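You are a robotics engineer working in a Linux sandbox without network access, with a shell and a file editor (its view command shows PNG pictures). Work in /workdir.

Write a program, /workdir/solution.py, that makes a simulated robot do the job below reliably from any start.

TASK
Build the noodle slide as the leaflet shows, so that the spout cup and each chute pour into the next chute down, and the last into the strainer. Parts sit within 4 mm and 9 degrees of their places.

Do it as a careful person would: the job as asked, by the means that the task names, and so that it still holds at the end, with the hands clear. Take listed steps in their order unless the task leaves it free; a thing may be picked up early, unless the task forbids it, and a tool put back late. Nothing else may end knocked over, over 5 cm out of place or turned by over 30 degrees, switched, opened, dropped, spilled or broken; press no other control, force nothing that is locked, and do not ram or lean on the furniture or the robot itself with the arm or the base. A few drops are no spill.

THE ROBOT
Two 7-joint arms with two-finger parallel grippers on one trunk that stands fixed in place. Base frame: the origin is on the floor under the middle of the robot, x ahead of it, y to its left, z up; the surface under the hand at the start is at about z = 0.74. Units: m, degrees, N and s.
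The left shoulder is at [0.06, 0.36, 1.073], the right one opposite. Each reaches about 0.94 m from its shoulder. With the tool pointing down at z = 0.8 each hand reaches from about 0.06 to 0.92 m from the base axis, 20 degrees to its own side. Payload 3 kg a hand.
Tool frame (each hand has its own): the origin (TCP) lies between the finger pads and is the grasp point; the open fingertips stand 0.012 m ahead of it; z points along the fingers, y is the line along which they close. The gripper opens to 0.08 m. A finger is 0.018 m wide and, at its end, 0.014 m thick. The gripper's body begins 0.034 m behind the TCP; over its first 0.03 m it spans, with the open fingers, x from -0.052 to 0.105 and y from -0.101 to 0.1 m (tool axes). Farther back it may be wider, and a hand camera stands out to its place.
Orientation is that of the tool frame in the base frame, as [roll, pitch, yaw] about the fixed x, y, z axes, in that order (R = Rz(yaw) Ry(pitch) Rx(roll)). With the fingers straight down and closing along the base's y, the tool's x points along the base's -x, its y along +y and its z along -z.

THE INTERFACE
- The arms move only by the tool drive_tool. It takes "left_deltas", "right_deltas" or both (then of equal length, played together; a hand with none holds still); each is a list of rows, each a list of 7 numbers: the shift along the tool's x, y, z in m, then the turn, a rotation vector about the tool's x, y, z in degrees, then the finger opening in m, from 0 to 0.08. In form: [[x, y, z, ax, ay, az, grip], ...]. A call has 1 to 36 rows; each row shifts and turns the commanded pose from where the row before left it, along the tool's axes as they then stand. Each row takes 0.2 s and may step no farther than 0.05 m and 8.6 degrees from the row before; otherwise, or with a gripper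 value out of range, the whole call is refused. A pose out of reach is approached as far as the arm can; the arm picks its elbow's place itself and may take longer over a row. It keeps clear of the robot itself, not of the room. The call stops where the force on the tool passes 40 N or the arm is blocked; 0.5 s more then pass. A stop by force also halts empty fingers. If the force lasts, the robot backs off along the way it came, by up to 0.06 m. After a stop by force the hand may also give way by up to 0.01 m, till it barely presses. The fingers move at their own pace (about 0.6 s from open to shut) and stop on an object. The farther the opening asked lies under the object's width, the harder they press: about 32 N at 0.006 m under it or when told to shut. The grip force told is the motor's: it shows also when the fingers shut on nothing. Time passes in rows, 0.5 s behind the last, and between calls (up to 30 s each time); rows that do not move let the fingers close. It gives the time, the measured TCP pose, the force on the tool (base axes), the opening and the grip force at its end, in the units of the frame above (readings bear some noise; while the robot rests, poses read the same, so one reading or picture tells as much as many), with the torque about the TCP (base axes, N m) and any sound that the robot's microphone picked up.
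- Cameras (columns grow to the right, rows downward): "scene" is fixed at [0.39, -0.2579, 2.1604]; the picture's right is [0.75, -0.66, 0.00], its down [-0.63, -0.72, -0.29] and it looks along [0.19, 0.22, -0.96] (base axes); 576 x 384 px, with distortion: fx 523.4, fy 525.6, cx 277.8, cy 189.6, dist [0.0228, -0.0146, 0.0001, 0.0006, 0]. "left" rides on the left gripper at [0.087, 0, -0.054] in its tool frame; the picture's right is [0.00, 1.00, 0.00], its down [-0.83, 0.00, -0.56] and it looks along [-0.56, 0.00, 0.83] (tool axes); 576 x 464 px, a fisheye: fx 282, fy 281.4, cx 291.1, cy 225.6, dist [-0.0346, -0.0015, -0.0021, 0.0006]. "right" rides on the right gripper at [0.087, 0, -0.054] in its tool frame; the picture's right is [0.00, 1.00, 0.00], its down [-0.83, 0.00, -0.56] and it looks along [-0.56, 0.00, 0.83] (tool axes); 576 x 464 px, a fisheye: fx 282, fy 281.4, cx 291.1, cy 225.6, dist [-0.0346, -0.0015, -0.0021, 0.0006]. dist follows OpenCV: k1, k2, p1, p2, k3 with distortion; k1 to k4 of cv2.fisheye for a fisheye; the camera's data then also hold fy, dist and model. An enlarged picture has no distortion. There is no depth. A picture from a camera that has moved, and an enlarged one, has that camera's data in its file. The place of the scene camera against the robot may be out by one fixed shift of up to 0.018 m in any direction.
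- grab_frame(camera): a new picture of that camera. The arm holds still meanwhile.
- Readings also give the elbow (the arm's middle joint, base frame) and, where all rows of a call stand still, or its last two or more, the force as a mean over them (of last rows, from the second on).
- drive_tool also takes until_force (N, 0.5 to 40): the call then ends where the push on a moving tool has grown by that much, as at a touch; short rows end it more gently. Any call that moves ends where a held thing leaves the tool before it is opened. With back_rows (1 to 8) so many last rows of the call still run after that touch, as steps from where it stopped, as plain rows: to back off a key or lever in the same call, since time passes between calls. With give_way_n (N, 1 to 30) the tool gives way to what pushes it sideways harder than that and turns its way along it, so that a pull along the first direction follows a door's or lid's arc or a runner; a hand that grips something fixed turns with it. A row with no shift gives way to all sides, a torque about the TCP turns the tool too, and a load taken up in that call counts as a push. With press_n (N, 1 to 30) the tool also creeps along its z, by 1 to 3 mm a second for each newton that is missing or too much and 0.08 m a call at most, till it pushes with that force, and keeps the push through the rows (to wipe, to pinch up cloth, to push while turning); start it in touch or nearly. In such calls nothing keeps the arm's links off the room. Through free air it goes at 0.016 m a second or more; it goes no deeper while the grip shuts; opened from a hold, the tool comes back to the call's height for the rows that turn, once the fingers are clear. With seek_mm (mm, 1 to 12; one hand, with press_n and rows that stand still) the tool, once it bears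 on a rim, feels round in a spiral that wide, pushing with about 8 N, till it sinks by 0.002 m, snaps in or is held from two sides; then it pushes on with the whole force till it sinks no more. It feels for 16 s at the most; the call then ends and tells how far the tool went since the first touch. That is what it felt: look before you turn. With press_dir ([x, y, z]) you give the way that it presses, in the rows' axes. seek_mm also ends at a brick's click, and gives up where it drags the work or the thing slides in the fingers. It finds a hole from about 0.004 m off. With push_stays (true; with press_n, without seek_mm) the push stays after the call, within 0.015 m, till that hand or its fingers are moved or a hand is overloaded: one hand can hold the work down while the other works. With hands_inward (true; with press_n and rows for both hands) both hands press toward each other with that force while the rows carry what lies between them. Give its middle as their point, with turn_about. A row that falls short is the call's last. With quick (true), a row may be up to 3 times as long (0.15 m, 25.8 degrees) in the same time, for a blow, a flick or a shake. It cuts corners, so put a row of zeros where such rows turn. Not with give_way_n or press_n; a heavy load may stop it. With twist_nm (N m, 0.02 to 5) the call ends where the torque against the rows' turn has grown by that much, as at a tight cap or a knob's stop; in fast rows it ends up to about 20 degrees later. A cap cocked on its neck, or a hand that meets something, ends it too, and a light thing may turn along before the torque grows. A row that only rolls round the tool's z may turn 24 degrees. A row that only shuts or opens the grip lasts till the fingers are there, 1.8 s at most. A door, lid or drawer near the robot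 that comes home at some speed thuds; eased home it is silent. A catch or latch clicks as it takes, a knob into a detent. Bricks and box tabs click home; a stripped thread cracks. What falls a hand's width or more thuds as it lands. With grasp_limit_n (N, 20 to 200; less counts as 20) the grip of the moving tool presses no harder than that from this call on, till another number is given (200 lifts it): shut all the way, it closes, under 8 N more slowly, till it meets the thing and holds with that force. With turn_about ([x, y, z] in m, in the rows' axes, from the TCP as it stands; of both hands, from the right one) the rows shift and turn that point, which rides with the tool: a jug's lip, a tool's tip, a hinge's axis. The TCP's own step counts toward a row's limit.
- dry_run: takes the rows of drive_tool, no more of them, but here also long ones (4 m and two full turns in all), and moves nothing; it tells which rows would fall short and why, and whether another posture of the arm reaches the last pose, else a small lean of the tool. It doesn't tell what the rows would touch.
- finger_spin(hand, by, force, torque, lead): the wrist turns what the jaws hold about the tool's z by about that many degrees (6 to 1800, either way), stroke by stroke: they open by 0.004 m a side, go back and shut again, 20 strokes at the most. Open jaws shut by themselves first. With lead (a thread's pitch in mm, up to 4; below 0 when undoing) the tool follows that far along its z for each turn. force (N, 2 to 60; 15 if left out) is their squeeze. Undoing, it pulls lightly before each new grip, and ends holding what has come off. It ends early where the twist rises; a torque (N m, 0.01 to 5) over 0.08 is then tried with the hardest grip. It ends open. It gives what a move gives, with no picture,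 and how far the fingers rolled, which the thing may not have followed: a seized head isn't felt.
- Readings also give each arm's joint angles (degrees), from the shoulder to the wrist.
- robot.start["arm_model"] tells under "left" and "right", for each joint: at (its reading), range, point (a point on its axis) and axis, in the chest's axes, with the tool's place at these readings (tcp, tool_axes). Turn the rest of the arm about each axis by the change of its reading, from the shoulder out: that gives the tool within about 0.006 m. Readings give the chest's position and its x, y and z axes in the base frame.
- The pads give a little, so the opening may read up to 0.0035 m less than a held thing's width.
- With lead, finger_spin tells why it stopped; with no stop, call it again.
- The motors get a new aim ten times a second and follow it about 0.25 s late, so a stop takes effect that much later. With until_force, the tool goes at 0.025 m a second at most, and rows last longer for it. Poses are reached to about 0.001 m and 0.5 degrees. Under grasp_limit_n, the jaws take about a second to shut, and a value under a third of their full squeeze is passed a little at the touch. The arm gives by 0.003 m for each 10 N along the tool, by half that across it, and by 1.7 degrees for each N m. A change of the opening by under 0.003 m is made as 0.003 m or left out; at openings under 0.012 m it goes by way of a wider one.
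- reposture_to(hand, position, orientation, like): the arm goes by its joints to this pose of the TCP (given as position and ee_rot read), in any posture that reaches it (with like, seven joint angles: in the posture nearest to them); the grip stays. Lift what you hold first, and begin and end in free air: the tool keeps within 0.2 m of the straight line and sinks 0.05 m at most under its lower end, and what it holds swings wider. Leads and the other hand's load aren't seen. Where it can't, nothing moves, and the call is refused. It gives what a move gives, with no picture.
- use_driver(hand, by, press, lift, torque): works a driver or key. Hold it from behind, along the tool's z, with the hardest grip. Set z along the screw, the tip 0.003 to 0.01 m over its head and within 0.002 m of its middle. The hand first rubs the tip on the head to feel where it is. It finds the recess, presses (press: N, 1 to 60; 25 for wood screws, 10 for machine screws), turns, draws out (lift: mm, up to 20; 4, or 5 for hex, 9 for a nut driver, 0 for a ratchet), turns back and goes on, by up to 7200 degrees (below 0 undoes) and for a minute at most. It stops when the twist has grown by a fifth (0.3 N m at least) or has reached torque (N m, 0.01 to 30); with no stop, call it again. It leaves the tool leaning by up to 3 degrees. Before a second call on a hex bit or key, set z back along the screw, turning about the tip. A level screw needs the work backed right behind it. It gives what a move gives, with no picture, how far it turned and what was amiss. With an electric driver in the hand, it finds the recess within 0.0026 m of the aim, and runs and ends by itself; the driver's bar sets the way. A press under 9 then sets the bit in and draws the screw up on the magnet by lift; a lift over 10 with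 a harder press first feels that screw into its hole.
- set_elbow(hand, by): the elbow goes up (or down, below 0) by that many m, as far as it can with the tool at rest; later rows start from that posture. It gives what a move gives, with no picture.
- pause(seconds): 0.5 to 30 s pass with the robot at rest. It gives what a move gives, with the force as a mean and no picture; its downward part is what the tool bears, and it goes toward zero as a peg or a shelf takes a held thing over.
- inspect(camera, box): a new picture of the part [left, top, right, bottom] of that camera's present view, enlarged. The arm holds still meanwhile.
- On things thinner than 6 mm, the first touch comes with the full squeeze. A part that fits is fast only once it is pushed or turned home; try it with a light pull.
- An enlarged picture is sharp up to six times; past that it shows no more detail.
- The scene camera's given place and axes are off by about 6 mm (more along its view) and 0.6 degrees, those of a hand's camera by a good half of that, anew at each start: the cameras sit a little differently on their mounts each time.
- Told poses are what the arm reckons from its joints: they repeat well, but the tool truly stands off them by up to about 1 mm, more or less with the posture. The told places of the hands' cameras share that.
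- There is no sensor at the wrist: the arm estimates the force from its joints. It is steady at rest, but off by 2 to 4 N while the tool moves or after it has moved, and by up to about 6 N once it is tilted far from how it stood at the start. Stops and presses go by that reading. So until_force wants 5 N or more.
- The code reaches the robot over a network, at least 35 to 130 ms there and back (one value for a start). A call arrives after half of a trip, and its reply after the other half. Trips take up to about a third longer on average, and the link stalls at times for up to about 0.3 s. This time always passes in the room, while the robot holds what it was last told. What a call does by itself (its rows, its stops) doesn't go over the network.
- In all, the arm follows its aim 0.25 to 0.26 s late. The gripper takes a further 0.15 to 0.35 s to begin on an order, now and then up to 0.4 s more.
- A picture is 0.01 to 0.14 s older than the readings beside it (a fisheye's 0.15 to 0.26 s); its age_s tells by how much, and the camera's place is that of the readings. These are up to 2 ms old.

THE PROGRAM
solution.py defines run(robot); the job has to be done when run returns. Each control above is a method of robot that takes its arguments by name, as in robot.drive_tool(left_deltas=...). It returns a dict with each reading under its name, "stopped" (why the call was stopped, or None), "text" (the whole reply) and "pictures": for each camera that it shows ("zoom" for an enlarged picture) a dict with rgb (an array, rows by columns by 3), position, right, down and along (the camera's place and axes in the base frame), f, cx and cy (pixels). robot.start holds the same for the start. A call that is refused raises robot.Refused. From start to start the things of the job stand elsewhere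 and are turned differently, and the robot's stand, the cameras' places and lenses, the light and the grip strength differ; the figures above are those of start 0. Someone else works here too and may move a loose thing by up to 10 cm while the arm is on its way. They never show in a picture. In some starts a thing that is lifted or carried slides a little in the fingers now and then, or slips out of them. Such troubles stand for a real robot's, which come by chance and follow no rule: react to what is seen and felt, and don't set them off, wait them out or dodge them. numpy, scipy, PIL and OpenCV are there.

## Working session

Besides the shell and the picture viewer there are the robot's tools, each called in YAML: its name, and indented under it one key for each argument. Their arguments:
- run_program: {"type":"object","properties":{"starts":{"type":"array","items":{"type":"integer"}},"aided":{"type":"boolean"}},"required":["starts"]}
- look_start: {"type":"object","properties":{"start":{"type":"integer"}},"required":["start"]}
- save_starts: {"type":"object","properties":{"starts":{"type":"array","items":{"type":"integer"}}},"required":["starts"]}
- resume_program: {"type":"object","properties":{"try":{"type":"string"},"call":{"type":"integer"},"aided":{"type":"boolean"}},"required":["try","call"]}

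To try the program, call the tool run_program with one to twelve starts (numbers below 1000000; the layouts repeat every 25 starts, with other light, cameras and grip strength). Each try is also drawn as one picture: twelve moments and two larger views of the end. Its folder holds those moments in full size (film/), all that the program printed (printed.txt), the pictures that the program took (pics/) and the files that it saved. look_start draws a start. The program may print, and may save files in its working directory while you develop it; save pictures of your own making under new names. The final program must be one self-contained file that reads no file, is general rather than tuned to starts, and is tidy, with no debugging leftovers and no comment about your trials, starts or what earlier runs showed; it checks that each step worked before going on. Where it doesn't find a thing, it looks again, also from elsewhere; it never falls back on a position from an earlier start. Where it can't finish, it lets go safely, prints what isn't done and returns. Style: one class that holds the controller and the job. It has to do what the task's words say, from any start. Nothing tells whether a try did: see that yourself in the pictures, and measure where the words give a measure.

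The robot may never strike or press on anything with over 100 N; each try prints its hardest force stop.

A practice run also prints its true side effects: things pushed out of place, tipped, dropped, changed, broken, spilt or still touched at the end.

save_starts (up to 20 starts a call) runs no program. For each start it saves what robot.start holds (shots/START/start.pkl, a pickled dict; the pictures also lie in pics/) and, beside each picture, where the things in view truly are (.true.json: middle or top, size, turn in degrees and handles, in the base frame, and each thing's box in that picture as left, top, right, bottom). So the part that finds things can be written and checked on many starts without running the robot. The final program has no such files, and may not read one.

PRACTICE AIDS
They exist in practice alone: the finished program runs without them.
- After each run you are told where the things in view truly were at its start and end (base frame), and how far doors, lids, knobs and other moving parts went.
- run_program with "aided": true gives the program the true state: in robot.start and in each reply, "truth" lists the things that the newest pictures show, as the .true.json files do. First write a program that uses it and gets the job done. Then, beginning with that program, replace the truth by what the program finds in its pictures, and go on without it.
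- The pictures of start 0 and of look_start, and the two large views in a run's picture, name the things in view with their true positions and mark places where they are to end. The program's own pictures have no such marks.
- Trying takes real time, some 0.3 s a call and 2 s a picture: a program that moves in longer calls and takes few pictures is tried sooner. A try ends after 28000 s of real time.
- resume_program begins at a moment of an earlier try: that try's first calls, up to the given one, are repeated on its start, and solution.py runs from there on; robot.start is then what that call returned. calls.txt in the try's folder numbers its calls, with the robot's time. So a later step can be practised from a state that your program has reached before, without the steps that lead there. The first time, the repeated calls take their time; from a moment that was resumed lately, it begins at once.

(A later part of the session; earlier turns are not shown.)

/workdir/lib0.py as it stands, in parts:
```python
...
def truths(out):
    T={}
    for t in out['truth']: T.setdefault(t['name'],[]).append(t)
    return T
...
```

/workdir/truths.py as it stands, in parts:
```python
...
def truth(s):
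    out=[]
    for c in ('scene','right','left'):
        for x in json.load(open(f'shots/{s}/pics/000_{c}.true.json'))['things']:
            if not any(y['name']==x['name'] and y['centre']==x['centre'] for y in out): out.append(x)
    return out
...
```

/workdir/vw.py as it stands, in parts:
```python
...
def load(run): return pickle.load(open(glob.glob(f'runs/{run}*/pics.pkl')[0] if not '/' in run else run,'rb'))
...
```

```bash
cd /workdir && cat src/50_job.py
```

```text
# ---------------------------------------------------------------- the job

HOVER = 50 * MM
DETOUR_EFFORT = 5.0
LOOKOUT_HEIGHT = 0.98
LIKE_ENOUGH = 0.2
# Poses of the left hand as (x, y, z, yaw, tilt); the right hand's are their mirror images.
PARKING = (0.42, 0.48, 1.1, 0, 0)
LOOKOUTS = ((0.62, 0.36, 1.02, -50, 5), (0.56, 0.2, 1.04, 0, 0), (0.6, 0.02, 1.0, 55, 10))


class NoodleSlide:
    """The controller and the job. Whatever doesn't work raises RuntimeError, and the step is taken up anew."""

    def __init__(self, robot):
        self.robot, self.reading = robot, robot.start
        self.shoulder = {hand: np.add(robot.start["chest position"], robot.start["arm_model"][hand]["point"][0])
                         for hand in HANDS}
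        self.opening = dict.fromkeys(HANDS, WIDE_OPEN)
        self.mount = {hand: inverse(self.tool(hand)) @ camera_of(robot.start["pictures"][hand]) for hand in HANDS}
        self.white = {}
        self.things = []
        self.lost = []
        self.basin = None
        self.held = None

    # ------------------------------------------------------------ moving

    def tool(self, hand):
        at = pose(self.reading[hand + "_position"])
        at[:3, :3] = Rotation.from_euler("xyz", self.reading[hand + "_ee_rot"], degrees=True).as_matrix()
        return at

    def drive(self, hand, poses=(), opening=None, rest=0, **options):
        """Sets the fingers, leads the tool through the poses and lets it rest. Tells why it stopped, if it did."""
        track = [self.tool(hand)]
        if opening is not None:
            self.opening[hand] = float(min(opening, WIDE_OPEN))
            track.append(track[0])
        for index, at in enumerate(poses):
            track += [*track[-1:] * (index > 0), *glide(self.shoulder[hand], track[-1], at)]
        track = np.array(track + track[-1:] * rest)
        rows = np.column_stack([step_between(track[:-1], track[1:]), np.full(len(track) - 1, self.opening[hand])])
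        for first in range(0, len(rows), 36):
            self.reading = self.robot.drive_tool(**{hand + "_deltas": rows[first:first + 36].tolist()}, **options)
            if self.reading["stopped"]:
                break
        return self.reading["stopped"]

    def move(self, hand, *poses, opening=None, rest=2):
        """Drives through free air and makes sure that the tool gets there."""
        for _ in range(2):
            stopped = self.drive(hand, poses, opening, rest)
            if stopped:
                raise RuntimeError(f"the {hand} hand was stopped: {stopped}")
            poses, opening = poses[-1:], None
            miss = step_between(self.tool(hand), poses[0])
            if length(miss[:3]) < 5 * MM and length(miss[3:]) < 2:
                return
        raise RuntimeError(f"the {hand} hand fell short")

    def shut(self, hand):
        """Shuts the fingers and tells how far apart they end."""
        self.drive(hand, opening=0, rest=1)
        return self.reading[hand + "_gripper_width"]

    def bodies(self, but=()):
        """The solids of all things that stand about."""
        skipped = [*but, self.held and self.held.part]
        return [body for thing in self.things if not any(thing is other for other in skipped)
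                for body in placed(KINDS[thing.name].solids, thing.pose)]

    def way_to(self, hand, goal):
        holding = self.held and self.held.hand == hand
        balls = laden(self.held.part.name, self.held.grip) if holding else np.vstack([PALM, fingers(self.opening[hand])])
        return route(self.shoulder[hand], self.tool(hand), goal, balls, self.bodies())

    def go(self, hand, goal):
        corners = self.way_to(hand, goal)
        if not corners:
            raise RuntimeError(f"the {hand} hand has no free way")
        self.move(hand, *corners)

    @staticmethod
    def station(hand, x, y, z, yaw, tilt):
        side = 1 if hand == "left" else -1
        return pointing((x, side * y, z), side * yaw, tilt)

    def park(self, hand):
        parking = self.station(hand, *PARKING)
        if length(place_of(self.tool(hand)) - place_of(parking)) > 0.02:
            self.go(hand, parking)

    def make_room(self, hand):
        self.park(HANDS[1 - HANDS.index(hand)])

    # ------------------------------------------------------------ seeing

    def look(self, hand):
        """A view from the hand's camera, less the hand itself."""
        picture, tool = self.robot.grab_frame(camera=hand)["pictures"][hand], self.tool(hand)
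        rgb, lens, slopes = picture["rgb"], lens_of(picture), gradients(picture["rgb"])
        view = Record(hand=hand, tool=tool, camera=tool @ self.mount[hand], lens=lens, spread={}, gradients=slopes,
                      colours=colour_maps(rgb, self.white.setdefault(hand, white_of(rgb))), edges=edge_maps(*slopes),
                      free=lens_circle(lens, rgb.shape[:2]))
        return without(view, moved(np.vstack([PALM, fingers(self.reading[hand + "_gripper_width"])]), tool))

    def look_about(self, spot, count, hands=HANDS):
        """Views of a spot from above and from different sides."""
        tools = pointing((0, 0, 0), np.arange(0, 360, 15)[:, None], np.array([-25, -10, 5, 20])).reshape(-1, 4, 4)
        cameras = tools @ CAMERA
        sights = cameras[:, :3, 2]
        backs = (LOOKOUT_HEIGHT + cameras[:, 2, 3] - spot[2]) / sights[:, 2]
        tools[:, :3, 3] = spot + sights * backs[:, None] - place_of(cameras)
        efforts = np.array([strain(posture(self.shoulder[hand], tools).joints) for hand in hands])
        efforts += [hidden(spot[None] + 0.03 * UP, eye, self.bodies())[0] * 5 for eye in place_of(tools @ CAMERA)]
        views = []
        while len(views) < count and np.isfinite(efforts).any():
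            side, index = np.unravel_index(np.argmin(efforts), efforts.shape)
            hand, efforts[side, index] = hands[side], np.inf
            self.make_room(hand)
            corners = self.way_to(hand, tools[index])
            if corners:
                self.move(hand, *corners)
                views.append(self.look(hand))
                efforts += 4 * ramp(dot(sights, sights[index]), 0.75, 1.0) + 0.5 * (np.arange(len(hands)) != side)[:, None]
        return views

    def floor_under(self, spots):
        """The height at which a thing would stand on each spot."""
        heights = np.full(len(spots), TABLE_HEIGHT)
        for thing in [self.basin, *self.trays()]:
            shell = KINDS[thing.name].solids[0]
            heights[(abs(apply(inverse(thing.pose), spots))[:, :2] < shell.high[:2]).all(1)] += shell.outline[-1, 1]
        return heights

    def trays(self):
        return [thing for thing in self.things if "tray" in thing.name]

    def parts(self):
        return [thing for thing in self.things if KINDS[thing.name].holds]

    def find(self, name, views):
        """Searches the views for a thing of this kind that isn't known yet, and notes it."""
        shape, period = model(name), KINDS[name].period
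        step = float(np.clip(shape.size / 20, 5 * MM, 20 * MM))
        spots = np.stack(np.meshgrid(np.arange(0.48, 1.15, step), np.arange(-0.8, 0.8, step), TABLE_HEIGHT), -1)
        spots = spots.reshape(-1, 3)
        if KINDS[name].holds:
            spots[:, 2] = self.floor_under(spots)
        unexplained = views
        for part in self.parts():
            spots = spots[length(spots - place_of(part.pose)) > 0.02]
            unexplained = [without(view, moved(outline_balls(part.name), part.pose)) for view in unexplained]
        turns = int(np.radians(period) * shape.size / 2.5 / step) + 1 if period > 90 else 1
        grid = upright(spots[:, None], np.arange(turns) * period / turns).reshape(-1, 4, 4)
        found = [self.examine(name, at, views, self.bodies()) for at in search(name, grid, step, unexplained)]
        best = max(found, key=lambda each: each.likeness, default=None)
        if not best or best.likeness < LIKE_ENOUGH:
            return None
        self.things.append(Record(name=name, pose=best.pose, seat=None))
        return self.things[-1]

    @staticmethod
    def examine(name, at, views, others):
        """Measures a standing thing in the nearest views that show it."""
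        views = sorted(views, key=lambda view: length(place_of(view.camera) - place_of(at))
                       + (in_sight(view, model(name).points[::20], at).mean() < 0.3))[:3]
        play = (3, 3, 0.7, 0.1, 0.1, 3 if KINDS[name].period else 0.01)
        if KINDS[name].marked:
            at = turned_by_mark(name, measure(name, at, views, others, play).pose, views)
        return measure(name, at, views, others, play)

    def look_for(self, name, near):
        """Looks for a thing round a spot, and then all over the table."""
        views = []
        for spot in (near, (0.7, 0.0), (0.7, -0.35), (0.7, 0.35)):
            views += self.look_about(np.array([*spot[:2], TABLE_HEIGHT + 0.02]), 2)
            thing = self.find(name, views)
            if thing:
                return thing
        raise RuntimeError(f"the {name} isn't to be seen")

    def calibrate(self, views):
        """Finds how the cameras sit on their mounts: each must see its own open pads, and all the same basin."""
        def unpacked(values):
            *mounts, basin = nudged(given, values.reshape(3, 6) * [MM, MM, MM, 1, 1, 1])
            return dict(zip(HANDS, mounts)), basin

        def misfits(values):
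            mounts, basin = unpacked(values)
            steps = [step_between(basin if name == "basin" else view.tool, view.tool @ mounts[view.hand] @ at)
                     for (name, view), at in zip(sightings, seen)]
            return np.concatenate([*map(np.dot, weights, steps),
                                   values / ([5, 5, 5, 0.5, 0.5, 0.5] * 2 + [50, 50, 0.5, 0.02, 0.02, 50])])

        given = np.array([*self.mount.values(), self.basin.pose])
        sightings = [("open pads", view) for view in views]
        sightings += [("basin", view) for view in views if in_sight(view, model("basin").points, given[2]).mean() > 0.6]
        for play in ((8, 8, 6, 0.7, 0.7, 2), (3, 3, 3, 0.7, 0.7, 0.7), (3, 3, 3, 0.7, 0.7, 0.7)):
            seen, weights = [], []
            for name, view in sightings:
                expected, scatter = (self.basin.pose, 0.6 * MM) if name == "basin" else (view.tool, 0.2 * MM)
                found = measure(name, expected, [view if name == "basin" else unmasked(view)], [], play, expected)
                seen.append(inverse(view.camera) @ found.pose)
                weights.append(inverse(np.linalg.cholesky(found.doubt / 4 + np.diag([scatter] * 3 + [0.04] * 3) ** 2)))
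            self.mount, basin = unpacked(least_squares(misfits, np.zeros(18), loss="soft_l1").x)
            self.move_basin_to(basin)
            for view in views:
                view.camera = view.tool @ self.mount[view.hand]

    def move_basin_to(self, at):
        """Notes where the basin stands, and with it all that is built on it."""
        self.basin.pose = upright((*place_of(at)[:2], TABLE_HEIGHT), yaw_of(at))
        for thing in self.things:
            if thing.seat is not None:
                thing.pose = self.basin.pose @ thing.seat

    def survey(self):
        """Looks over the table with both cameras and finds every thing."""
        views = []
        for hand in HANDS:
            self.make_room(hand)
            for lookout in LOOKOUTS:
                self.go(hand, self.station(hand, *lookout))
                views.append(self.look(hand))
            self.basin = self.basin or self.find("basin", views) or self.look_for("basin", (0.75, 0.0))
            views += self.look_about(place_of(self.basin.pose), 1, (hand,))
        self.move_basin_to(self.basin.pose)
        self.calibrate(views)
        largest_first = sorted((name for name, _ in STEPS), key=lambda name: -model(name).size)
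        for name in [name for name in FURNISHINGS + largest_first if not self.find(name, views)]:
            self.look_for(name, place_of(self.basin.pose))

    def check_basin(self, view):
        """Measures the basin anew, and tells its pose as this view shows it."""
        load = placed(KINDS[self.held.part.name].solids, self.held.part.pose) if self.held else []
        found = measure("basin", self.basin.pose, [view], self.bodies([self.basin]) + load, (3, 3, 1, 0.15, 0.15, 1))
        self.move_basin_to(found.pose)
        return found.pose

    def check_part(self, part, view):
        """Measures a loose part anew, and tells whether it is still there."""
        play = (4, 4, 0.7, 0.1, 0.1, 3 if KINDS[part.name].period else 0.01)
        found = measure(part.name, part.pose, [view], self.bodies([part]), play)
        if found.share > 0.3 and found.likeness < LIKE_ENOUGH / 2:
            return False
        if found.likeness > LIKE_ENOUGH:
            part.pose = upright((*place_of(found.pose)[:2], part.pose[2, 3]), yaw_of(found.pose))
        return True

    def check_held(self, view):
        """Measures how the held part sits in the fingers."""
        part, grip, tool = self.held.part, self.held.grip, self.tool(self.held.hand)
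        firm, slid = (measure(part.name, tool @ inverse(grip.tool), [view], [], play, tool)
                      for play in ((1.2, 0.7, 1.2, 0.3, 1.5, 0.7), (5, 0.7, 5, 0.5, 8, 1)))
        part.pose = (slid if slid.likeness > 1.2 * firm.likeness else firm).pose
        grip.tool = inverse(part.pose) @ tool

    def check_seated(self, part, view):
        """Makes sure that a part which has been let go sits in its place."""
        found = measure(part.name, part.pose, [view], self.bodies([part]), (2.5, 2.5, 2.5, 5, 5, 3))
        miss = step_between(part.pose, found.pose)
        if length(miss[:3]) > 3.5 * MM or length(miss[3:5]) > 4:
            part.pose, part.seat = found.pose, None
            raise RuntimeError(f"the {part.name} doesn't sit right")

    def lose(self, part):
        self.things = [other for other in self.things if other is not part]
        self.lost.append(part)

    def find_lost(self):
        """Notices when the fingers have lost their part, and looks for all parts that aren't where they were."""
        if self.held and self.reading[self.held.hand + "_gripper_width"] < self.held.grip.width / 2:
            hand, part = self.held.hand, self.held.part
            part.pose = self.tool(hand) @ inverse(self.held.grip.tool)
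            self.lose(part)
            self.let_go(hand, WIDE_OPEN)
        while self.lost:
            self.look_for(self.lost[0].name, place_of(self.lost[0].pose))
            self.lost.pop(0)

    # ------------------------------------------------------------ planning

    def efforts(self, places, grips, hands, twists=(0,)):
        """How hard it is for each hand to set a part down at each place by each grip, and to turn it there."""
        tools, which = np.unique([grip.tool for grip in grips], axis=0, return_inverse=True)
        stops = np.array([upright(HOVER * UP), *upright(yaw=np.unique(np.linspace(min(twists), max(twists), 3)))])
        tools = places[:, None] @ stops[:, None, None] @ tools
        strains = np.array([strain(posture(self.shoulder[hand], tools).joints).max(0) for hand in hands])
        return strains[..., which.ravel()] + [grip.cost / 2 for grip in grips]

    def ways(self, part, start, ends, twists, hands, grips, surcharge=0.0):
        """Ways to bring a part from the start (None: from the hand) to one of the ends, easiest first."""
        bodies, known, routes_left = self.bodies([part]), {}, 8

        def fits(hand, place, grip, turns):
            key = (hand, grip.opening, turns, np.round(place @ grip.tool + 1e-9, 4).tobytes())
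            if key not in known:
                places = [*raised(place, np.linspace(0, HOVER, 5)), *place @ upright(yaw=turns)]
                balls = np.vstack([PALM, fingers(grip.opening)])
                known[key] = is_free(self.shoulder[hand], places @ grip.tool, balls, 1 * MM, bodies)
            return known[key]

        efforts = self.efforts(ends, grips, hands, twists) + surcharge
        if start is not None:
            efforts += self.efforts(start[None], grips, hands)
        for index in np.argsort(efforts, axis=None)[:np.isfinite(efforts).sum()]:
            side, end, way = np.unravel_index(index, efforts.shape)
            hand, grip = hands[side], grips[way]
            if routes_left and (start is None or fits(hand, start, grip, (0,))) and fits(hand, ends[end], grip, twists):
                lifted = self.tool(hand) if start is None else raised(start @ grip.tool, HOVER)
                corners = route(self.shoulder[hand], lifted, raised(ends[end] @ grip.tool, HOVER), laden(part.name, grip), bodies)
                if corners:
                    yield Record(part=part, hand=hand, grip=grip, end=ends[end], corners=corners, effort=efforts[side, end, way])
                routes_left -= 1

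    def spare_places(self, part):
        """Poses on the trays in which the part would stand clear of all others."""
        trays, balls, places = self.trays(), outline_balls(part.name)[::7] + [0, 0, 0, 0.02], []
        chance, others = np.random.default_rng(0), self.bodies([part, *trays])
        for tray in trays:
            spots = chance.uniform(-1, 1, (1500, 3)) * (KINDS[tray.name].solids[0].high - 0.04) * [1, 1, 0]
            tried = raised(tray.pose, TRAY_FLOOR) @ upright(spots, chance.uniform(0, 360, len(spots)))
            places += islice((at for at in tried if not touches(moved(balls, at), others)), 90)
        return np.reshape(places, (-1, 4, 4))

    def plan(self, parts, seat):
        """The easiest way to bring one of the parts to the seat, or to a spare place from which there is a way on."""
        name = parts[0].name
        twists, goals, all_grips = KINDS[name].twists, fitting_turns(name, self.basin.pose @ seat), grips_of(name)
        hands, grips = ((self.held.hand,), [self.held.grip]) if self.held else (HANDS, all_grips)
        starts = [None if self.held else part.pose for part in parts]
        ways = [way for part, start in zip(parts, starts) for way in islice(self.ways(part, start, goals, twists, hands, grips), 1)]
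        direct = min(ways, key=lambda way: way.effort, default=None)
        if direct and (self.held or direct.effort < DETOUR_EFFORT):
            return Record(**vars(direct), final=True)
        last_leg = self.efforts(goals, all_grips, HANDS, twists).min(1, keepdims=True)
        for part, start in zip(parts, starts):
            places = self.spare_places(part)
            onward = (self.efforts(places, all_grips, HANDS) + last_leg).min((0, 2))[:, None] + DETOUR_EFFORT
            for way in self.ways(part, start, places, (0,), hands, grips, onward):
                if direct and direct.effort < way.effort:
                    break
                if any(self.ways(part, way.end, goals, twists, HANDS, all_grips)):
                    return Record(**vars(way), final=False)
        if not direct:
            raise RuntimeError(f"there is no way to bring the {name} to its seat")
        return Record(**vars(direct), final=True)

    def best_basin_shift(self):
        """How to slide the basin, toward the table's edge and between the trays, for the hands to reach its seats."""
        def near_edge(thing):
            return apply(thing.pose, model(thing.name).points)[:, 0].min()

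        def effort(shift):
            if touches(moved(rim, pose(np.outer([0.3, 0.6, 1], shift)) @ self.basin.pose), bodies) and shift.any():
                return np.inf
            total = 8 * length(shift)
            for name, seat in STEPS:
                side = np.mean([part.pose[1, 3] for part in self.parts() if part.name == name])
                goals = fitting_turns(name, pose(shift) @ self.basin.pose @ seat)[:4 if KINDS[name].period else 1]
                total += min(self.efforts(goals, grips_of(name), (HANDS[int(side > 0)],), KINDS[name].twists[:3]).min(), 8)
            return total

        rim = outline_balls("basin")[::9] + [0, 0, 0, 0.01]
        bodies = self.bodies([self.basin, *(thing for thing in self.things if thing.name == "leaflet")])
        most = near_edge(self.basin) - min(near_edge(tray) for tray in self.trays()) + 0.02
        return min((np.array([-pull, aside, 0]) for pull in np.linspace(0, max(most, 0), 4)
                    for aside in np.arange(-4, 5) * 0.015), key=effort)

    # ------------------------------------------------------------ handling

    def descend(self, hand, tool):
        """Lowers the empty hand to a pose; it comes back up if it meets anything on the way."""
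        if self.drive(hand, [raised(tool, HOVER - 3 * MM), tool], until_force=7):
            self.move(hand, raised(tool, HOVER))
            raise RuntimeError(f"the {hand} hand met something on its way down")

    def let_go(self, hand, opening):
        self.held = None
        self.move(hand, raised(self.tool(hand), HOVER), opening=opening)

    def pull_basin(self):
        """Slides the basin by its near wall to where the hands reach all of it."""
        shift = self.best_basin_shift()
        if not shift.any():
            return
        square = upright(yaw=wrap(yaw_of(self.basin.pose), 90) - yaw_of(self.basin.pose))
        wall = (BASIN_HALF @ abs(square[:2, 0]) - 1.5) * MM
        grips = square @ pointing((-wall, 0, 28 * MM), np.array([-90, 90]))
        efforts = np.array([strain(posture(self.shoulder[hand], self.basin.pose @ grips).joints) for hand in HANDS])
        side, index = np.unravel_index(np.argmin(efforts), efforts.shape)
        hand, grip = HANDS[side], grips[index]
        self.make_room(hand)
        self.opening[hand] = 22 * MM
        self.go(hand, raised(self.basin.pose @ grip, HOVER))
        self.check_basin(self.look(hand))
        self.descend(hand, self.basin.pose @ grip)
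        self.shut(hand)
        self.drive(hand, [pose(shift) @ self.tool(hand)], until_force=25)
        self.move_basin_to(self.tool(hand) @ inverse(grip))
        self.let_go(hand, 18 * MM)
        self.check_basin(self.look(hand))

    def fetch(self, parts, seat):
        """Picks one of the parts up, by a grip that will bring it on."""
        way = self.plan(parts, seat)
        part, hand, grip = way.part, way.hand, way.grip
        self.make_room(hand)
        self.opening[hand] = min(grip.opening, WIDE_OPEN)
        self.go(hand, raised(part.pose @ grip.tool, HOVER))
        if not self.check_part(part, self.look(hand)):
            self.lose(part)
            raise RuntimeError(f"the {part.name} wasn't where it had been")
        self.descend(hand, part.pose @ grip.tool)
        if abs(self.shut(hand) - grip.width) > 4 * MM:
            self.let_go(hand, grip.opening)
            raise RuntimeError(f"the fingers didn't close on the {part.name}")
        askew = step_between(part.pose @ grip.tool, self.tool(hand)) * [1, 0, 1, 0, 1, 0]
        self.held = Record(hand=hand, part=part, grip=Record(**{**vars(grip), "tool": nudged(grip.tool, askew)}))
        self.move(hand, raised(self.tool(hand), HOVER), rest=0)

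    def lower(self, goal, depth, twists=(0,)):
        """Lowers the held part to its goal, and twists it under a light push if need be. Tells at which twist it sank."""
        hand, grip = self.held.hand, self.held.grip.tool
        push = {"press_n": 7, "press_dir": (-UP @ (goal @ grip)[:3, :3]).tolist()}

        def gap():
            return (self.tool(hand) @ inverse(grip))[2, 3] - goal[2, 3]

        self.move(hand, raised(goal, depth + 5 * MM) @ grip, rest=1)
        self.drive(hand, [raised(goal, -3 * MM) @ grip], until_force=6)
        for before, twist in zip((0, *twists), twists):
            if gap() > 0.6 * depth and twist != before:
                self.drive(hand, [self.tool(hand) @ inverse(grip) @ upright(yaw=twist - before) @ grip], rest=1, **push)
            if 1.5 * MM < gap() < 0.7 * depth:
                self.drive(hand, rest=4, **push)
            if gap() < max(0.4 * depth, 3 * MM):
                return twist
        self.move(hand, raised(self.tool(hand), HOVER - gap()))
        raise RuntimeError(f"the {self.held.part.name} didn't sink into its place")

    def deliver(self, seat):
        """Puts the held part on its seat, or down where another grip can take it over."""
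        hand, part, grip = self.held.hand, self.held.part, self.held.grip
        way = self.plan([part], seat)
        turned_seat = inverse(self.basin.pose) @ way.end
        self.move(hand, *way.corners)
        view = self.look(hand)
        self.check_held(view)
        if way.final:
            twist = self.lower(self.check_basin(view) @ turned_seat, KINDS[part.name].depth, KINDS[part.name].twists)
            part.seat = turned_seat @ upright(yaw=twist)
            self.move_basin_to(self.basin.pose)
        else:
            self.lower(way.end, 0)
            part.pose = way.end
        self.let_go(hand, grip.opening)
        view = self.look(hand)
        if way.final:
            self.check_basin(view)
            self.check_seated(part, view)

    def take_step(self, name, seat):
        def is_done():
            return any(part.seat is not None and part.name == name and np.allclose(place_of(part.seat), place_of(seat))
                       for part in self.parts())

        for _ in range(4):
            try:
                self.find_lost()
                if not self.held:
                    loose = [part for part in self.parts() if part.name == name and part.seat is None]
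                    astray = [part for part in loose if length(place_of(part.pose) - place_of(self.basin.pose)) < 0.15]
                    self.fetch(astray or loose, seat)
                self.deliver(seat)
            except RuntimeError as trouble:
                print(trouble)
            if is_done():
                return
        raise RuntimeError(f"the {name} isn't in its place")

    def run(self):
        self.survey()
        self.pull_basin()
        for name, seat in STEPS:
            self.take_step(name, seat)
        for hand in HANDS:
            self.park(hand)


def run(robot):
    NoodleSlide(robot).run()
```

```bash
cd /workdir && cat dev_tail.py mk.sh lg.sh devlib.py tplan.py vw.py; ls
```

```text
# ======================= DEV ONLY
import pickle as _pk, time as _t, traceback as _tb, functools as _ft
np.set_printoptions(precision=1, suppress=True, linewidth=220)
_NAMES={'noodle basin':'basin','bamboo chute':'chute','spout cup lid':'lid','water pump':'pump','noodle strainer':'strainer','relish dish':'dish','noodle slide leaflet':'leaflet'}
_D=Record(truth=[],log=open('log.txt','w'),pics=[],job=None,calls=0,clock=0,depth=0)
_T0=_t.time()
def _L(*a):
    print('%4d %6.1f %5.0f'%(_D.calls,_D.clock,_t.time()-_T0),' '*_D.depth,*a,file=_D.log,flush=True)
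def _true(name,near):
    best=None
    for x in _D.truth or []:
        if _NAMES.get(x['name'],x['name'])==name and 'centre' in x:
            yaw=x['yaw']+(90 if name in('blue tray','leaflet') else 0); o={'chute':-0.0014,'spout cup':0.0128,'leaflet':0.048}.get(name,0)
            a=upright([x['centre'][0]-o*np.cos(np.radians(yaw)),x['centre'][1]-o*np.sin(np.radians(yaw)),x['foot_top_z'][0]],yaw)
            d=length(place_of(a)-place_of(near))
            if best is None or d<best[0]: best=(d,a,x)
    return best
def _err(name,at):
    b=_true(name,at)
    if not b: return 'no truth'
    mid=apply(at,model(name).middle*[0,0,1])[0]; e=mid-place_of(b[1]); e[2]=at[2,3]-b[1][2,3]
    return 'err %s yaw %.1f lean %.1f/%s'%(e*1000,wrap(yaw_of(at)-yaw_of(b[1]),KINDS[name].period or 90) if KINDS[name].period or name=='pump' else 0,lean_of(at),b[2].get('tilt'))
def _watch(old,out):
    j=_D.job; held=None
    if j.held:
        h=j.held.hand; at=pose(out[h+'_position']); at[:3,:3]=Rotation.from_euler('xyz',out[h+'_ee_rot'],degrees=True).as_matrix()
        t=_true(j.held.part.name,at@inverse(j.held.grip.tool))
        if t and t[0]<0.08:
            held=t[2]; rel=apply(inverse(at),held['centre'])[0]*1000
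            if getattr(_D,'rel',None) is None or _D.rel[0] is not j.held: _D.rel=(j.held,rel)
            elif length(rel-_D.rel[1])>2.5: _L('!!SLID',held['name'],rel-_D.rel[1],'tilt',held.get('tilt'),'z',held['foot_top_z'][0]); _D.rel=(j.held,rel)
    for x in _D.truth:
        if x is held or 'centre' not in x: continue
        c=[y for y in old or [] if y['name']==x['name'] and 'centre' in y]
        if not c or len(c)<sum(y['name']==x['name'] for y in _D.truth): continue
        y=min(c,key=lambda y:length(np.subtract(y['centre'],x['centre']))); d=np.subtract(x['centre'],y['centre'])*1000
        if length(d)>4 or abs(x.get('tilt',0)-y.get('tilt',0))>5: _L('!!MOVED',x['name'],d,'to',x['centre'],'yaw',y['yaw'],x['yaw'],'tilt',x.get('tilt'),'foot',x['foot_top_z'][0],[(h,out[h+'_position']) for h in HANDS])
class _Rob:
    def __init__(s,r): s.r=r; s.start=r.start; s.Refused=r.Refused; _D.truth=r.start.get('truth')
    def __getattr__(s,n):
        def f(**k):
            out=getattr(s.r,n)(**k); _D.calls+=1; _D.clock=out.get('clock',_D.clock)
            if out.get('truth') is not None:
                _old=_D.truth; _D.truth=out['truth']
                if 'clock' in out: _watch(_old,out)
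            if n=='grab_frame':
                p=dict(out['pictures'][k['camera']]); p['rgb']=cv2.imencode('.png',p['rgb'])[1]
                _D.pics.append(dict(cam=k['camera'],pic=p,truth=out.get('truth'),call=_D.calls,state=_state()))
                _L('PIC',len(_D.pics)-1,k['camera'])
            elif n=='drive_tool':
                h='left' if 'left_deltas' in k else 'right'; o={a:b for a,b in k.items() if 'deltas' not in a and a!='press_dir'}
                extra=[l for l in out['text'].split('\n') if l.strip() and not l.startswith(('left_','right_','chest','clock'))]
                j=_D.job; at=pose(out[h+'_position']); at[:3,:3]=Rotation.from_euler('xyz',out[h+'_ee_rot'],degrees=True).as_matrix()
                dj=np.array(out[h+'_joint angles'])-posture(j.shoulder[h],at).joints
                if o or out['stopped'] or abs(dj).max()>45 or any('sound' in l.lower() for l in extra): _L('drive',h,len(k[h+'_deltas']),o,np.array(out[h+'_position'])*1000,'F',np.array(out[h+'_ft_force']),'w',out[h+'_gripper_width'],'stop:',out['stopped'] and ('force' if 'as much as was asked' in out['stopped'] else out['stopped']),[l for l in extra if 'sound' in l.lower()], ('DJ',dj,out[h+'_joint angles']) if abs(dj).max()>45 else '')
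            else: _L(n,k,out['stopped'])
            return out
        return f
def _state():
    j=_D.job
    d={k:v for k,v in vars(j).items() if k not in('robot','reading')}
    d['reading']={k:v for k,v in j.reading.items() if k not in('pictures','text','truth','arm_model')}
    return _pk.dumps(d)
def _wrap(name,after=None):
    f=getattr(NoodleSlide,name)
    def g(self,*a,**k):
        t0=_t.process_time(); _D.depth+=1
        try: r=f(self,*a,**k)
        except Exception as e:
            _D.depth-=1; _L(name,'RAISES',repr(e)); raise
        _D.depth-=1
        _L(name,after(self,a,r) if after else '','cpu %.1f'%(_t.process_time()-t0)); return r
    setattr(NoodleSlide,name,g)
_measure=measure
def measure(name,expected,views,others,play,pivot=None):
    m=_measure(name,expected,views,others,play,pivot)
    if len(views)==1 and name!='open pads' and (name!='basin' or others): _L('  measure',name,'like %.2f share %.2f'%(m.likeness,m.share),'found',np.round(m.found[0]).astype(int),np.round(m.found[1]).astype(int),'step',step_between(expected,m.pose)*[1e3,1e3,1e3,1,1,1],'sd',np.sqrt(np.diag(m.doubt))*[1e3,1e3,1e3,1,1,1],_err(name,m.pose))
    _D.last=m
    return m
def _way(s,a,w):
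    return '%s %s final=%s effort %.1f tilt %.0f open %.0f/%.0f along %.0f'%(w.part.name,w.hand,w.final,w.effort,(180-lean_of(w.grip.tool))*np.sign(-w.grip.tool[2,0]),w.grip.opening*1000,w.grip.width*1000,w.grip.tool[0,3]*1000)
_wrap('plan',_way)
_wrap('find',lambda s,a,r:(a[0],r and (np.round(place_of(r.pose),3).tolist(),_err(a[0],r.pose))))
_wrap('calibrate',lambda s,a,r:(len(a[0]),[place_of(m)*1e3 for m in s.mount.values()],_err('basin',s.basin.pose)))
_wrap('best_basin_shift',lambda s,a,r:r*1000)
_wrap('lower',lambda s,a,r:'twist %s gap %.1f'%(r,1000*((s.tool(s.held.hand)@inverse(s.held.grip.tool))[2,3]-a[0][2,3]))+' '+_err(s.held.part.name,a[0]))
_wrap('fetch',lambda s,a,r:'w %.1f '%(1000*s.reading[s.held.hand+'_gripper_width'])+_err(s.held.part.name,s.tool(s.held.hand)@inverse(s.held.grip.tool)))
_wrap('deliver'); _wrap('look_for',lambda s,a,r:a[0])
_wrap('check_seated')
_ts=NoodleSlide.take_step
def _take(self,*a):
    try: _ts(self,*a)
    except RuntimeError as e:
        print('GAVE UP',e); _D.gave=getattr(_D,'gave',0)+1
        if self.held or self.lost or _D.gave>1: raise
NoodleSlide.take_step=_take
_wrap('take_step',lambda s,a,r:'==== '+a[0]+' '+_err(a[0],s.basin.pose@a[1]))
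def _verdict():
    T=_D.job.robot.r.grab_frame(camera='scene').get('truth')
    if not T: return
    _D.truth=T; b=_true('basin',pose())[1]; out=[]
    for name,seat in STEPS:
        t=_true(name,b@seat)
        if not t: out.append(name+' unseen'); continue
        e=place_of(t[1])-place_of(b@seat); y=wrap(yaw_of(t[1])-yaw_of(b@seat),KINDS[name].period or 90) if KINDS[name].period or name=='pump' else 0
        _L('END',name,e*1000,'yaw',y,'tilt',t[2].get('tilt'))
        if length(e)>0.003 or abs(y)>6 or t[2].get('tilt',0)>3: out.append('%s %s %.0f'%(name,e*1000,y))
    print('VERDICT',out or 'ok')
def run(robot):
    _D.job=j=NoodleSlide(_Rob(robot))
    try: j.run()
    except Exception: _L(_tb.format_exc()); print(_tb.format_exc()[-600:])
    _pk.dump(_D.pics,open('pics.pkl','wb'))
    _verdict()
    print('began',_t.strftime('%H:%M:%S',_t.gmtime(_T0)),'wall %.0f'%(_t.time()-_T0),'calls',_D.calls,'pics',len(_D.pics),'clock',_D.clock,'cpu %.0f'%_t.process_time())
#!/bin/bash
cd /workdir
if [ "$1" = final ]; then cat src/*.py > solution.py; else cat src/*.py dev_tail.py $2 > solution.py; fi
python3 -c "import ast;ast.parse(open('/workdir/solution.py').read())" && wc -l solution.py
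#!/bin/bash
# lg.sh run from to
awk -v a=$2 -v b=$3 '$1>=a && $1<=b' runs/$1*/log.txt | grep -v "find (" | sed 's/ sd \[[^]]*\]//; s/found \[[^]]*\] \[[^]]*\]//; s/stop: None \[\]//; s/cpu.*//; s/^ *\([0-9]*\) *[0-9.]* *[0-9]* /\1/; s/  */ /g; s/\[ /[/g; s/ \]/]/g; s/RuntimeError//; s/until_force/uf/; s/measure/m/' | cut -c1-${4:-190}
import pickle,glob,numpy as np
def build(files=None,extra=''):
    src=''.join(open(f).read() for f in (files or sorted(glob.glob('/workdir/src/*.py'))))+extra
    return src
NAMES={'noodle basin':'basin','bamboo chute':'chute','spout cup lid':'lid','water pump':'pump','noodle strainer':'strainer','relish dish':'dish','noodle slide leaflet':'leaflet'}
OFF={'chute':-0.0014,'spout cup':0.0128}
def true_things(truth,G):
    out=[]
    for x in truth:
        n=NAMES.get(x['name'],x['name'])
        if n not in G['KINDS'] or 'centre' not in x: continue
        yaw=x['yaw']+(90 if n in('blue tray','leaflet') else 0)
        c=np.array(x['centre']); z=x['foot_top_z'][0]; z=0.7437 if abs(z-0.744)<1e-4 else z
        o=OFF.get(n,0)+(0.048 if n=='leaflet' else 0)
        out.append((n,G['upright']([c[0]-o*np.cos(np.radians(yaw)),c[1]-o*np.sin(np.radians(yaw)),z],yaw)))
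    return out
def merged(st):
    out=[]
    for o in st:
        for x in o['truth']:
            if not any(y['name']==x['name'] and np.linalg.norm(np.subtract(y.get('centre',0),x.get('centre',0)))<0.02 for y in out): out.append(x)
    return out
from devlib import *
import time,sys,truths,pickle
exec(build())
np.set_printoptions(precision=2,suppress=True,linewidth=200)
def job_for(s):
    st=pickle.load(open(f'shots/{s}/start.pkl','rb'))
    j=NoodleSlide(Record(start=st))
    for n,a in true_things(truths.truth(s),globals()): j.things.append(Record(name=n,pose=a,seat=None))
    j.basin=[t for t in j.things if t.name=='basin'][0]
    if not any(t.name=='leaflet' for t in j.things): j.things.append(Record(name='leaflet',pose=upright((max(0.97,apply(j.basin.pose,model('basin').points)[:,0].max()+0.025),j.basin.pose[1,3],0.74)),seat=None))
    if not any(t.name=='blue tray' for t in j.things):
        c=[t for t in j.things if t.name=='cream tray'][0]; ys=[t.pose[1,3] for t in j.things if t.name in('pump','dish','lid','strainer','spout cup')]
        j.things.append(Record(name='blue tray',pose=upright((0.745 if c.pose[0,3]>0.68 else 0.695,(min(ys)+max(ys))/2,0.74)),seat=None))
    return j
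def settool(j,h,a):
    j.reading=dict(j.reading); j.reading[h+'_position']=place_of(a); j.reading[h+'_ee_rot']=Rotation.from_matrix(a[:3,:3]).as_euler('xyz',degrees=True)
if __name__=='__main__':
  for s in [int(a) for a in sys.argv[1:]] or range(25):
    j=job_for(s); t0=time.time()
    sh=j.best_basin_shift()
    j.move_basin_to(pose(sh)@j.basin.pose)
    out=f'{s} shift {sh[:2]} t{time.time()-t0:.0f}:'
    for h in HANDS: settool(j,h,j.station(h,*PARKING))
    for name,seat_ in STEPS:
        for k in range(3):
            parts=[p for p in j.parts() if p.name==name and p.seat is None]
            try: w=j.plan(parts,seat_)
            except RuntimeError: out+=f' {name}:NONE'; parts[0].seat=seat_; break
            part=w.part
            o=HANDS[1-HANDS.index(w.hand)]; settool(j,o,j.station(o,*PARKING))
            tilt=(180-lean_of(w.grip.tool))*np.sign(-w.grip.tool[2,0])
            j.opening[w.hand]=w.grip.opening
            r1=j.way_to(w.hand,raised(part.pose@w.grip.tool,HOVER))
            settool(j,w.hand,raised(w.end,HOVER)@w.grip.tool)
            if w.effort>2 or not w.final or not r1: out+=f" {name[:9]}{'' if w.final else '*'}:{w.hand[0]}{tilt:.0f}/{w.effort:.1f}{'B' if 0.02<w.grip.width<0.03 else ''}{'N' if w.grip.opening-w.grip.width<0.01 else ''}{'@%.0f'%(1000*w.grip.tool[0,3]) if w.grip.tool[0,3] else ''}{'' if r1 else '!R1'}"
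            part.pose=w.end
            if w.final: part.seat=inverse(j.basin.pose)@w.end; break
        j.move_basin_to(j.basin.pose)
    print(out,'t%.0f'%(time.time()-t0),flush=True)
from devlib import *
import sys,time
exec(build())
np.set_printoptions(precision=2,suppress=True,linewidth=200)
def load(run): return pickle.load(open(glob.glob(f'runs/{run}*/pics.pkl')[0] if not '/' in run else run,'rb'))
def restore(o):
    j=NoodleSlide.__new__(NoodleSlide); vars(j).update(pickle.loads(o['state']))
    p=dict(o['pic']); p['rgb']=cv2.imdecode(p['rgb'],1)
    j.robot=Record(grab_frame=lambda camera:{'pictures':{camera:p},'stopped':None})
    v=j.look(o['cam']); v.rgb=p['rgb']
    return j,v
def overlay(img,v,name,at,S,col,others=[]):
    d=exact_sketch(name,at,v,others)
    for c,r in zip(*project(v,d.points,at)): cv2.circle(img,(int((c+.5)*S*4),int((r+.5)*S*4)),3,col,-1,cv2.LINE_AA,2)
def draw(o,S=2,names=None,box=None):
    j,v=restore(o)
    img=cv2.resize(v.rgb[...,::-1].copy(),None,fx=S,fy=S,interpolation=cv2.INTER_CUBIC)
    for t in j.things:
        at=t.pose
        if j.held and t is j.held.part: at=j.tool(j.held.hand)@inverse(j.held.grip.tool)
        if names is None or t.name in names: overlay(img,v,t.name,at,S,(0,0,255) if j.held and t is j.held.part else (255,0,255),j.bodies([t]))
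    if box: img=img[box[1]*S:box[3]*S,box[0]*S:box[2]*S]
    cv2.putText(img,str(o['call']),(5,20),0,0.7,(0,255,255),2)
    return img
def sheet(imgs,cols):
    while len(imgs)%cols: imgs.append(imgs[0]*0)
    cv2.imwrite('v/a.png',np.vstack([np.hstack(imgs[i:i+cols]) for i in range(0,len(imgs),cols)]))
if __name__=='__main__':
    P=load(sys.argv[1]); idx=[int(i) for i in sys.argv[2].split()]
    S=int(sys.argv[3]); cols=int(sys.argv[4]); box=eval(sys.argv[5]) if len(sys.argv)>5 else None
    names=sys.argv[6].split(',') if len(sys.argv)>6 else None
    sheet([draw(P[i],S,names,box) for i in idx],cols)
X1.pkl
X2.pkl
body.py
colours.py
dev_tail.py
devlib.py
dims.py
exp.py
fit1.py
fit2.py
lg.sh
lib0.py
mk.sh
montage.py
pics
r1.txt
r2.txt
r3.txt
refit.py
runs
shots
showstore.py
solution.py
src
src_old
src_old2
start0
t1.py
t10.py
t11.py
t2.py
t3.py
t4.py
t5.py
t6.py
t7.py
t8.py
t8b.py
t8c.py
t9.py
tools.py
tplan.py
truths.py
v
vw.py
```

View /workdir/start0/pics/000_scene.png

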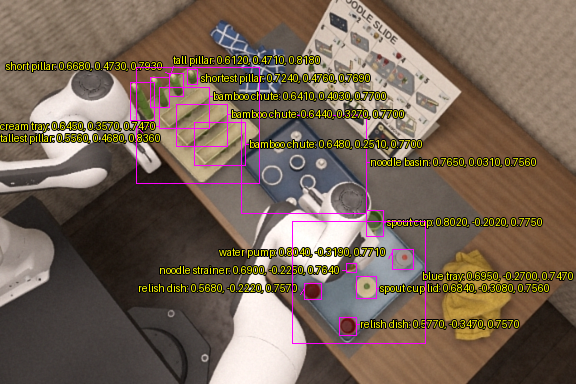

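```bash
cd /workdir && ls runs | tail -20; ls runs/020_*/ | head -30; cat t11.py; cat truths.py; cat t5.py
```

```text
014_start0
015_start0
016_start0
017_start0
017_start4
017_start9
018_start9
019_start9
020_start1
020_start10
020_start11
020_start12
020_start13
020_start14
020_start2
020_start3
020_start5
020_start7
020_start8
020_start9
runs/020_start1/:
calls.txt
film
film.png
log.txt
pics
printed.txt
solution.py

runs/020_start10/:
calls.txt
film
film.png
log.txt
pics
pics.pkl
printed.txt
solution.py

runs/020_start11/:
calls.txt
film
film.png
log.txt
pics
pics.pkl
printed.txt
solution.py

runs/020_start12/:
from t5 import *
from t5 import _D,_true,_err
import collections
S=collections.defaultdict(list)
def e3(n,at):
    b=_true(n,at); mid=apply(at,model(n).middle*[0,0,1])[0]; e=mid-place_of(b[1]); e[2]=at[2,3]-b[1][2,3]; return e*1000,b[2].get('tilt',0)
for run in sys.argv[1:]:
    P=load(run); prev=None
    for i,o in enumerate(P[8:]):
        j,v=restore(o); _D.truth=o['truth']
        if j.held and o['cam']==j.held.hand:
            h=j.held; tool=j.tool(h.hand); n=h.part.name; exp=tool@inverse(h.grip.tool); prev=n
            if not _true(n,exp): continue
            ms=[measure(n,exp,[v],[],p,tool) for p in ((1.2,.7,1.2,.3,1.5,.7),(2,.7,2,.7,3,1),(5,.7,5,.7,8,1))]
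            R=tool[:3,:3]
            S['held '+n.split()[-1]].append([*e3(n,exp)[0]@R,*e3(n,ms[0].pose)[0]@R,*e3(n,ms[1].pose)[0]@R,*e3(n,ms[2].pose)[0]@R,ms[0].likeness,ms[1].likeness/ms[0].likeness,ms[2].likeness/ms[0].likeness])
            if ms[2].likeness/ms[0].likeness>1.2: print(run,i+8,n,np.array(S['held '+n.split()[-1]][-1]),[round(lean_of(m.pose),1) for m in ms],e3(n,exp)[1])
        elif prev:
            t=[t for t in j.things if t.name==prev and t.seat is not None]; n=prev; prev=None
            if not t: continue
            t=min(t,key=lambda t:length(place_of(t.pose)-place_of(v.tool)))
            if not _true(n,t.pose): continue
            piv=upright(apply(t.pose,model(n).middle)[0])
            ms=[measure(n,t.pose,[v],j.bodies([t]),p,piv) for p in ((1.5,1.5,1,1,1,2),(3,3,3,6,6,4))]
            S['seat '+n.split()[-1]].append([*e3(n,t.pose)[0],*e3(n,ms[0].pose)[0],*e3(n,ms[1].pose)[0],lean_of(ms[0].pose),lean_of(ms[1].pose),e3(n,t.pose)[1],ms[0].likeness,ms[1].likeness/ms[0].likeness])
            if ms[1].likeness/ms[0].likeness>1.2: print(run,i+8,'seat',n,np.array(S['seat '+n.split()[-1]][-1]))
np.set_printoptions(precision=1,linewidth=250)
for k in sorted(S):
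    a=np.array(S[k]); print(k,len(a),'\n  mean',a.mean(0),'\n  sd  ',a.std(0),'min like %.2f'%a[:,-3 if 'held' in k else -2].min())
import json,pickle
def truth(s):
    out=[]
    for c in ('scene','right','left'):
        for x in json.load(open(f'shots/{s}/pics/000_{c}.true.json'))['things']:
            if not any(y['name']==x['name'] and y['centre']==x['centre'] for y in out): out.append(x)
    return out
if __name__=='__main__':
  for s in range(25):
    t=truth(s)
    f=lambda n:' '.join('(%.2f,%.2f,%d)'%(x['centre'][0],x['centre'][1],x['yaw']) for x in t if x['name']==n)
    print(s,'B',f('noodle basin'),'cup',f('spout cup'),'lid',f('spout cup lid'),'pump',f('water pump'),'str',f('noodle strainer'),'dish',f('relish dish'))
    print('    P',f('shortest pillar'),f('short pillar'),f('tall pillar'),f('tallest pillar'),'C',f('bamboo chute'),'leaf',f('noodle slide leaflet'))
  names={}
  for s in range(25):
    for x in truth(s): names.setdefault(x['name'],set()).add((tuple(x['size']),x['tilt']) if 'size' in x else None)
  for k,v in names.items(): print(k,list(v)[:4])
  print([x for x in truth(6) if 'leaf' in x['name'] or 'towel' in x['name']])
from vw import *
import time as _t
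src=open("dev_tail.py").read()
exec(src[src.index('_NAMES='):src.index('class _Rob')].replace("open('log.txt','w')","None"))
if __name__=='__main__':
  P=load(sys.argv[1])
  for i,o in enumerate(P):
    j,v=restore(o); _D.truth=o['truth']
    if not j.held or o['cam']!=j.held.hand: continue
    h=j.held; tool=j.tool(h.hand); n=h.part.name
    nominal=min(grips_of(n),key=lambda g:length(step_between(g.tool,h.grip.tool)*[300,300,300,1,1,1])).tool
    exp=tool@inverse(nominal)
    m=measure(n,exp,[v],[],(1.2,1.5,1.5,0.3,1.5,0.7),tool)
    b=measure('basin',j.basin.pose,[v],j.bodies([j.basin])+placed(KINDS[n].solids,m.pose),(3,3,1,.15,.15,1))
    print(i,n,'like %.2f'%m.likeness,'step',step_between(tool,m.pose@nominal)*[1e3,1e3,1e3,1,1,1],'sd',np.sqrt(np.diag(m.doubt))*[1e3,1e3,1e3,1,1,1],'\n     prior',_err(n,exp),'| meas',_err(n,m.pose),'| basin',_err('basin',b.pose))
```

```bash
cd /workdir && cat > t12.py <<'E'
import pickle,glob,sys,numpy as np,truths
for f in sorted(glob.glob('runs/0[12]*/pics.pkl')):
    if int(f.split('/')[1][:3])<17: continue
    s=int(f.split('start')[1].split('/')[0]); P=pickle.load(open(f,'rb')); T=truths.truth(s%25)
    out=[]
    for i,o in enumerate(P[:9]):
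        for x in o['truth'] or []:
            c=[y for y in T if y['name']==x['name'] and 'centre' in y]
            if c and 'centre' in x:
                d=min(np.linalg.norm(np.subtract(y['centre'],x['centre'])) for y in c)
                if d>0.003 and not any(x['name']==q[1] for q in out): out.append((i,x['name'],round(d,3)))
    print(f.split('/')[1],out)
E
python3 t12.py; grep -h "!!" runs/020*/log.txt | cut -c1-150 | grep -v "noodle basin" | head -40; cat runs/020_start2/calls.txt | head -30
```

```text
017_start0 []
017_start4 []
017_start9 []
020_start10 []
020_start11 []
020_start12 []
020_start13 []
020_start14 []
020_start2 []
020_start3 []
020_start5 []
020_start8 []
020_start9 []
 127  268.1   586    !!SLID short pillar [-1.2 -0.8  2.4] tilt 0 z 0.801
 185  382.3   851    !!SLID tallest pillar [0.2 0.2 3.1] tilt 0 z 0.8
 195  403.9   894    !!MOVED short pillar [2. 4. 1.] to [0.685, -0.167, 0.802] yaw 180.0 -179.0 tilt 4 foot 0.752 [('right', [0.9299, -0.3086, 0.799])
 195  403.9   894    !!MOVED bamboo chute [4. 8. 1.] to [0.689, -0.163, 0.863] yaw 179.0 -175.0 tilt 4 foot 0.832 [('right', [0.9299, -0.3086, 0.799])
 197  407.0   905    !!MOVED short pillar [-1. -4.  0.] to [0.684, -0.171, 0.802] yaw -179.0 -180.0 tilt 1 foot 0.752 [('right', [0.9291, -0.3081, 0.8
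 197  407.0   905    !!MOVED bamboo chute [-3. -8.  0.] to [0.686, -0.171, 0.863] yaw -175.0 -176.0 tilt 1 foot 0.835 [('right', [0.9291, -0.3081, 0.8
  68  147.4   318    !!SLID relish dish [ 2.5 -0.5 -0.2] tilt 2 z 0.814
 114  231.9   503    !!SLID short pillar [ 0.8 -0.2  3.5] tilt 1 z 0.798
 126  257.5   565    !!SLID bamboo chute [-0.6 -0.8 -2.7] tilt 5 z 0.883
 167  321.4   735     !!MOVED tall pillar [-6. -9.  1.] to [0.734, 0.016, 0.827] yaw -88.0 -88.0 tilt 8 foot 0.751 [('right', [0.42, -0.4788, 1.1017])
 167  321.4   735     !!MOVED bamboo chute [-12. -17.   1.] to [0.727, 0.01, 0.912] yaw -88.0 -88.0 tilt 8 foot 0.877 [('right', [0.42, -0.4788, 1.101
 181  343.5   791    !!SLID spout cup [-4.1  8.9  6. ] tilt 0 z 0.744
 196  372.8   865    !!MOVED tall pillar [ 6.  6. -1.] to [0.741, 0.023, 0.826] yaw -88.0 -89.0 tilt 0 foot 0.752 [('right', [0.7399, 0.1344, 1.0295])
 196  372.8   865    !!MOVED bamboo chute [13. 14.  0.] to [0.741, 0.025, 0.912] yaw -88.0 -89.0 tilt 0 foot 0.885 [('right', [0.7399, 0.1344, 1.0295]
 216  405.1   950     !!SLID spout cup lid [ 1.5 -0.4 -2.2] tilt 1 z 0.983
 126  278.5   621    !!SLID bamboo chute [-2.  -0.1  1.8] tilt 3 z 0.872
1 2.8 s drive_tool
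2 5.5 s drive_tool
3 5.5 s grab_frame
4 8.6 s drive_tool
5 8.6 s grab_frame
6 11.9 s drive_tool
7 11.9 s grab_frame
8 17.9 s drive_tool
9 17.9 s grab_frame
10 21.8 s drive_tool
11 24.6 s drive_tool
12 24.6 s grab_frame
13 27.5 s drive_tool
14 27.5 s grab_frame
15 30.6 s drive_tool
16 30.6 s grab_frame
17 33.8 s drive_tool
18 33.8 s grab_frame
19 62.1 s drive_tool
20 66.3 s drive_tool
21 66.3 s grab_frame
22 69.5 s drive_tool
23 70.8 s drive_tool
24 75.2 s drive_tool
25 77.2 s drive_tool
26 77.2 s grab_frame
27 81.0 s drive_tool
28 81.0 s grab_frame
29 84.0 s drive_tool
30 85.9 s drive_tool
```

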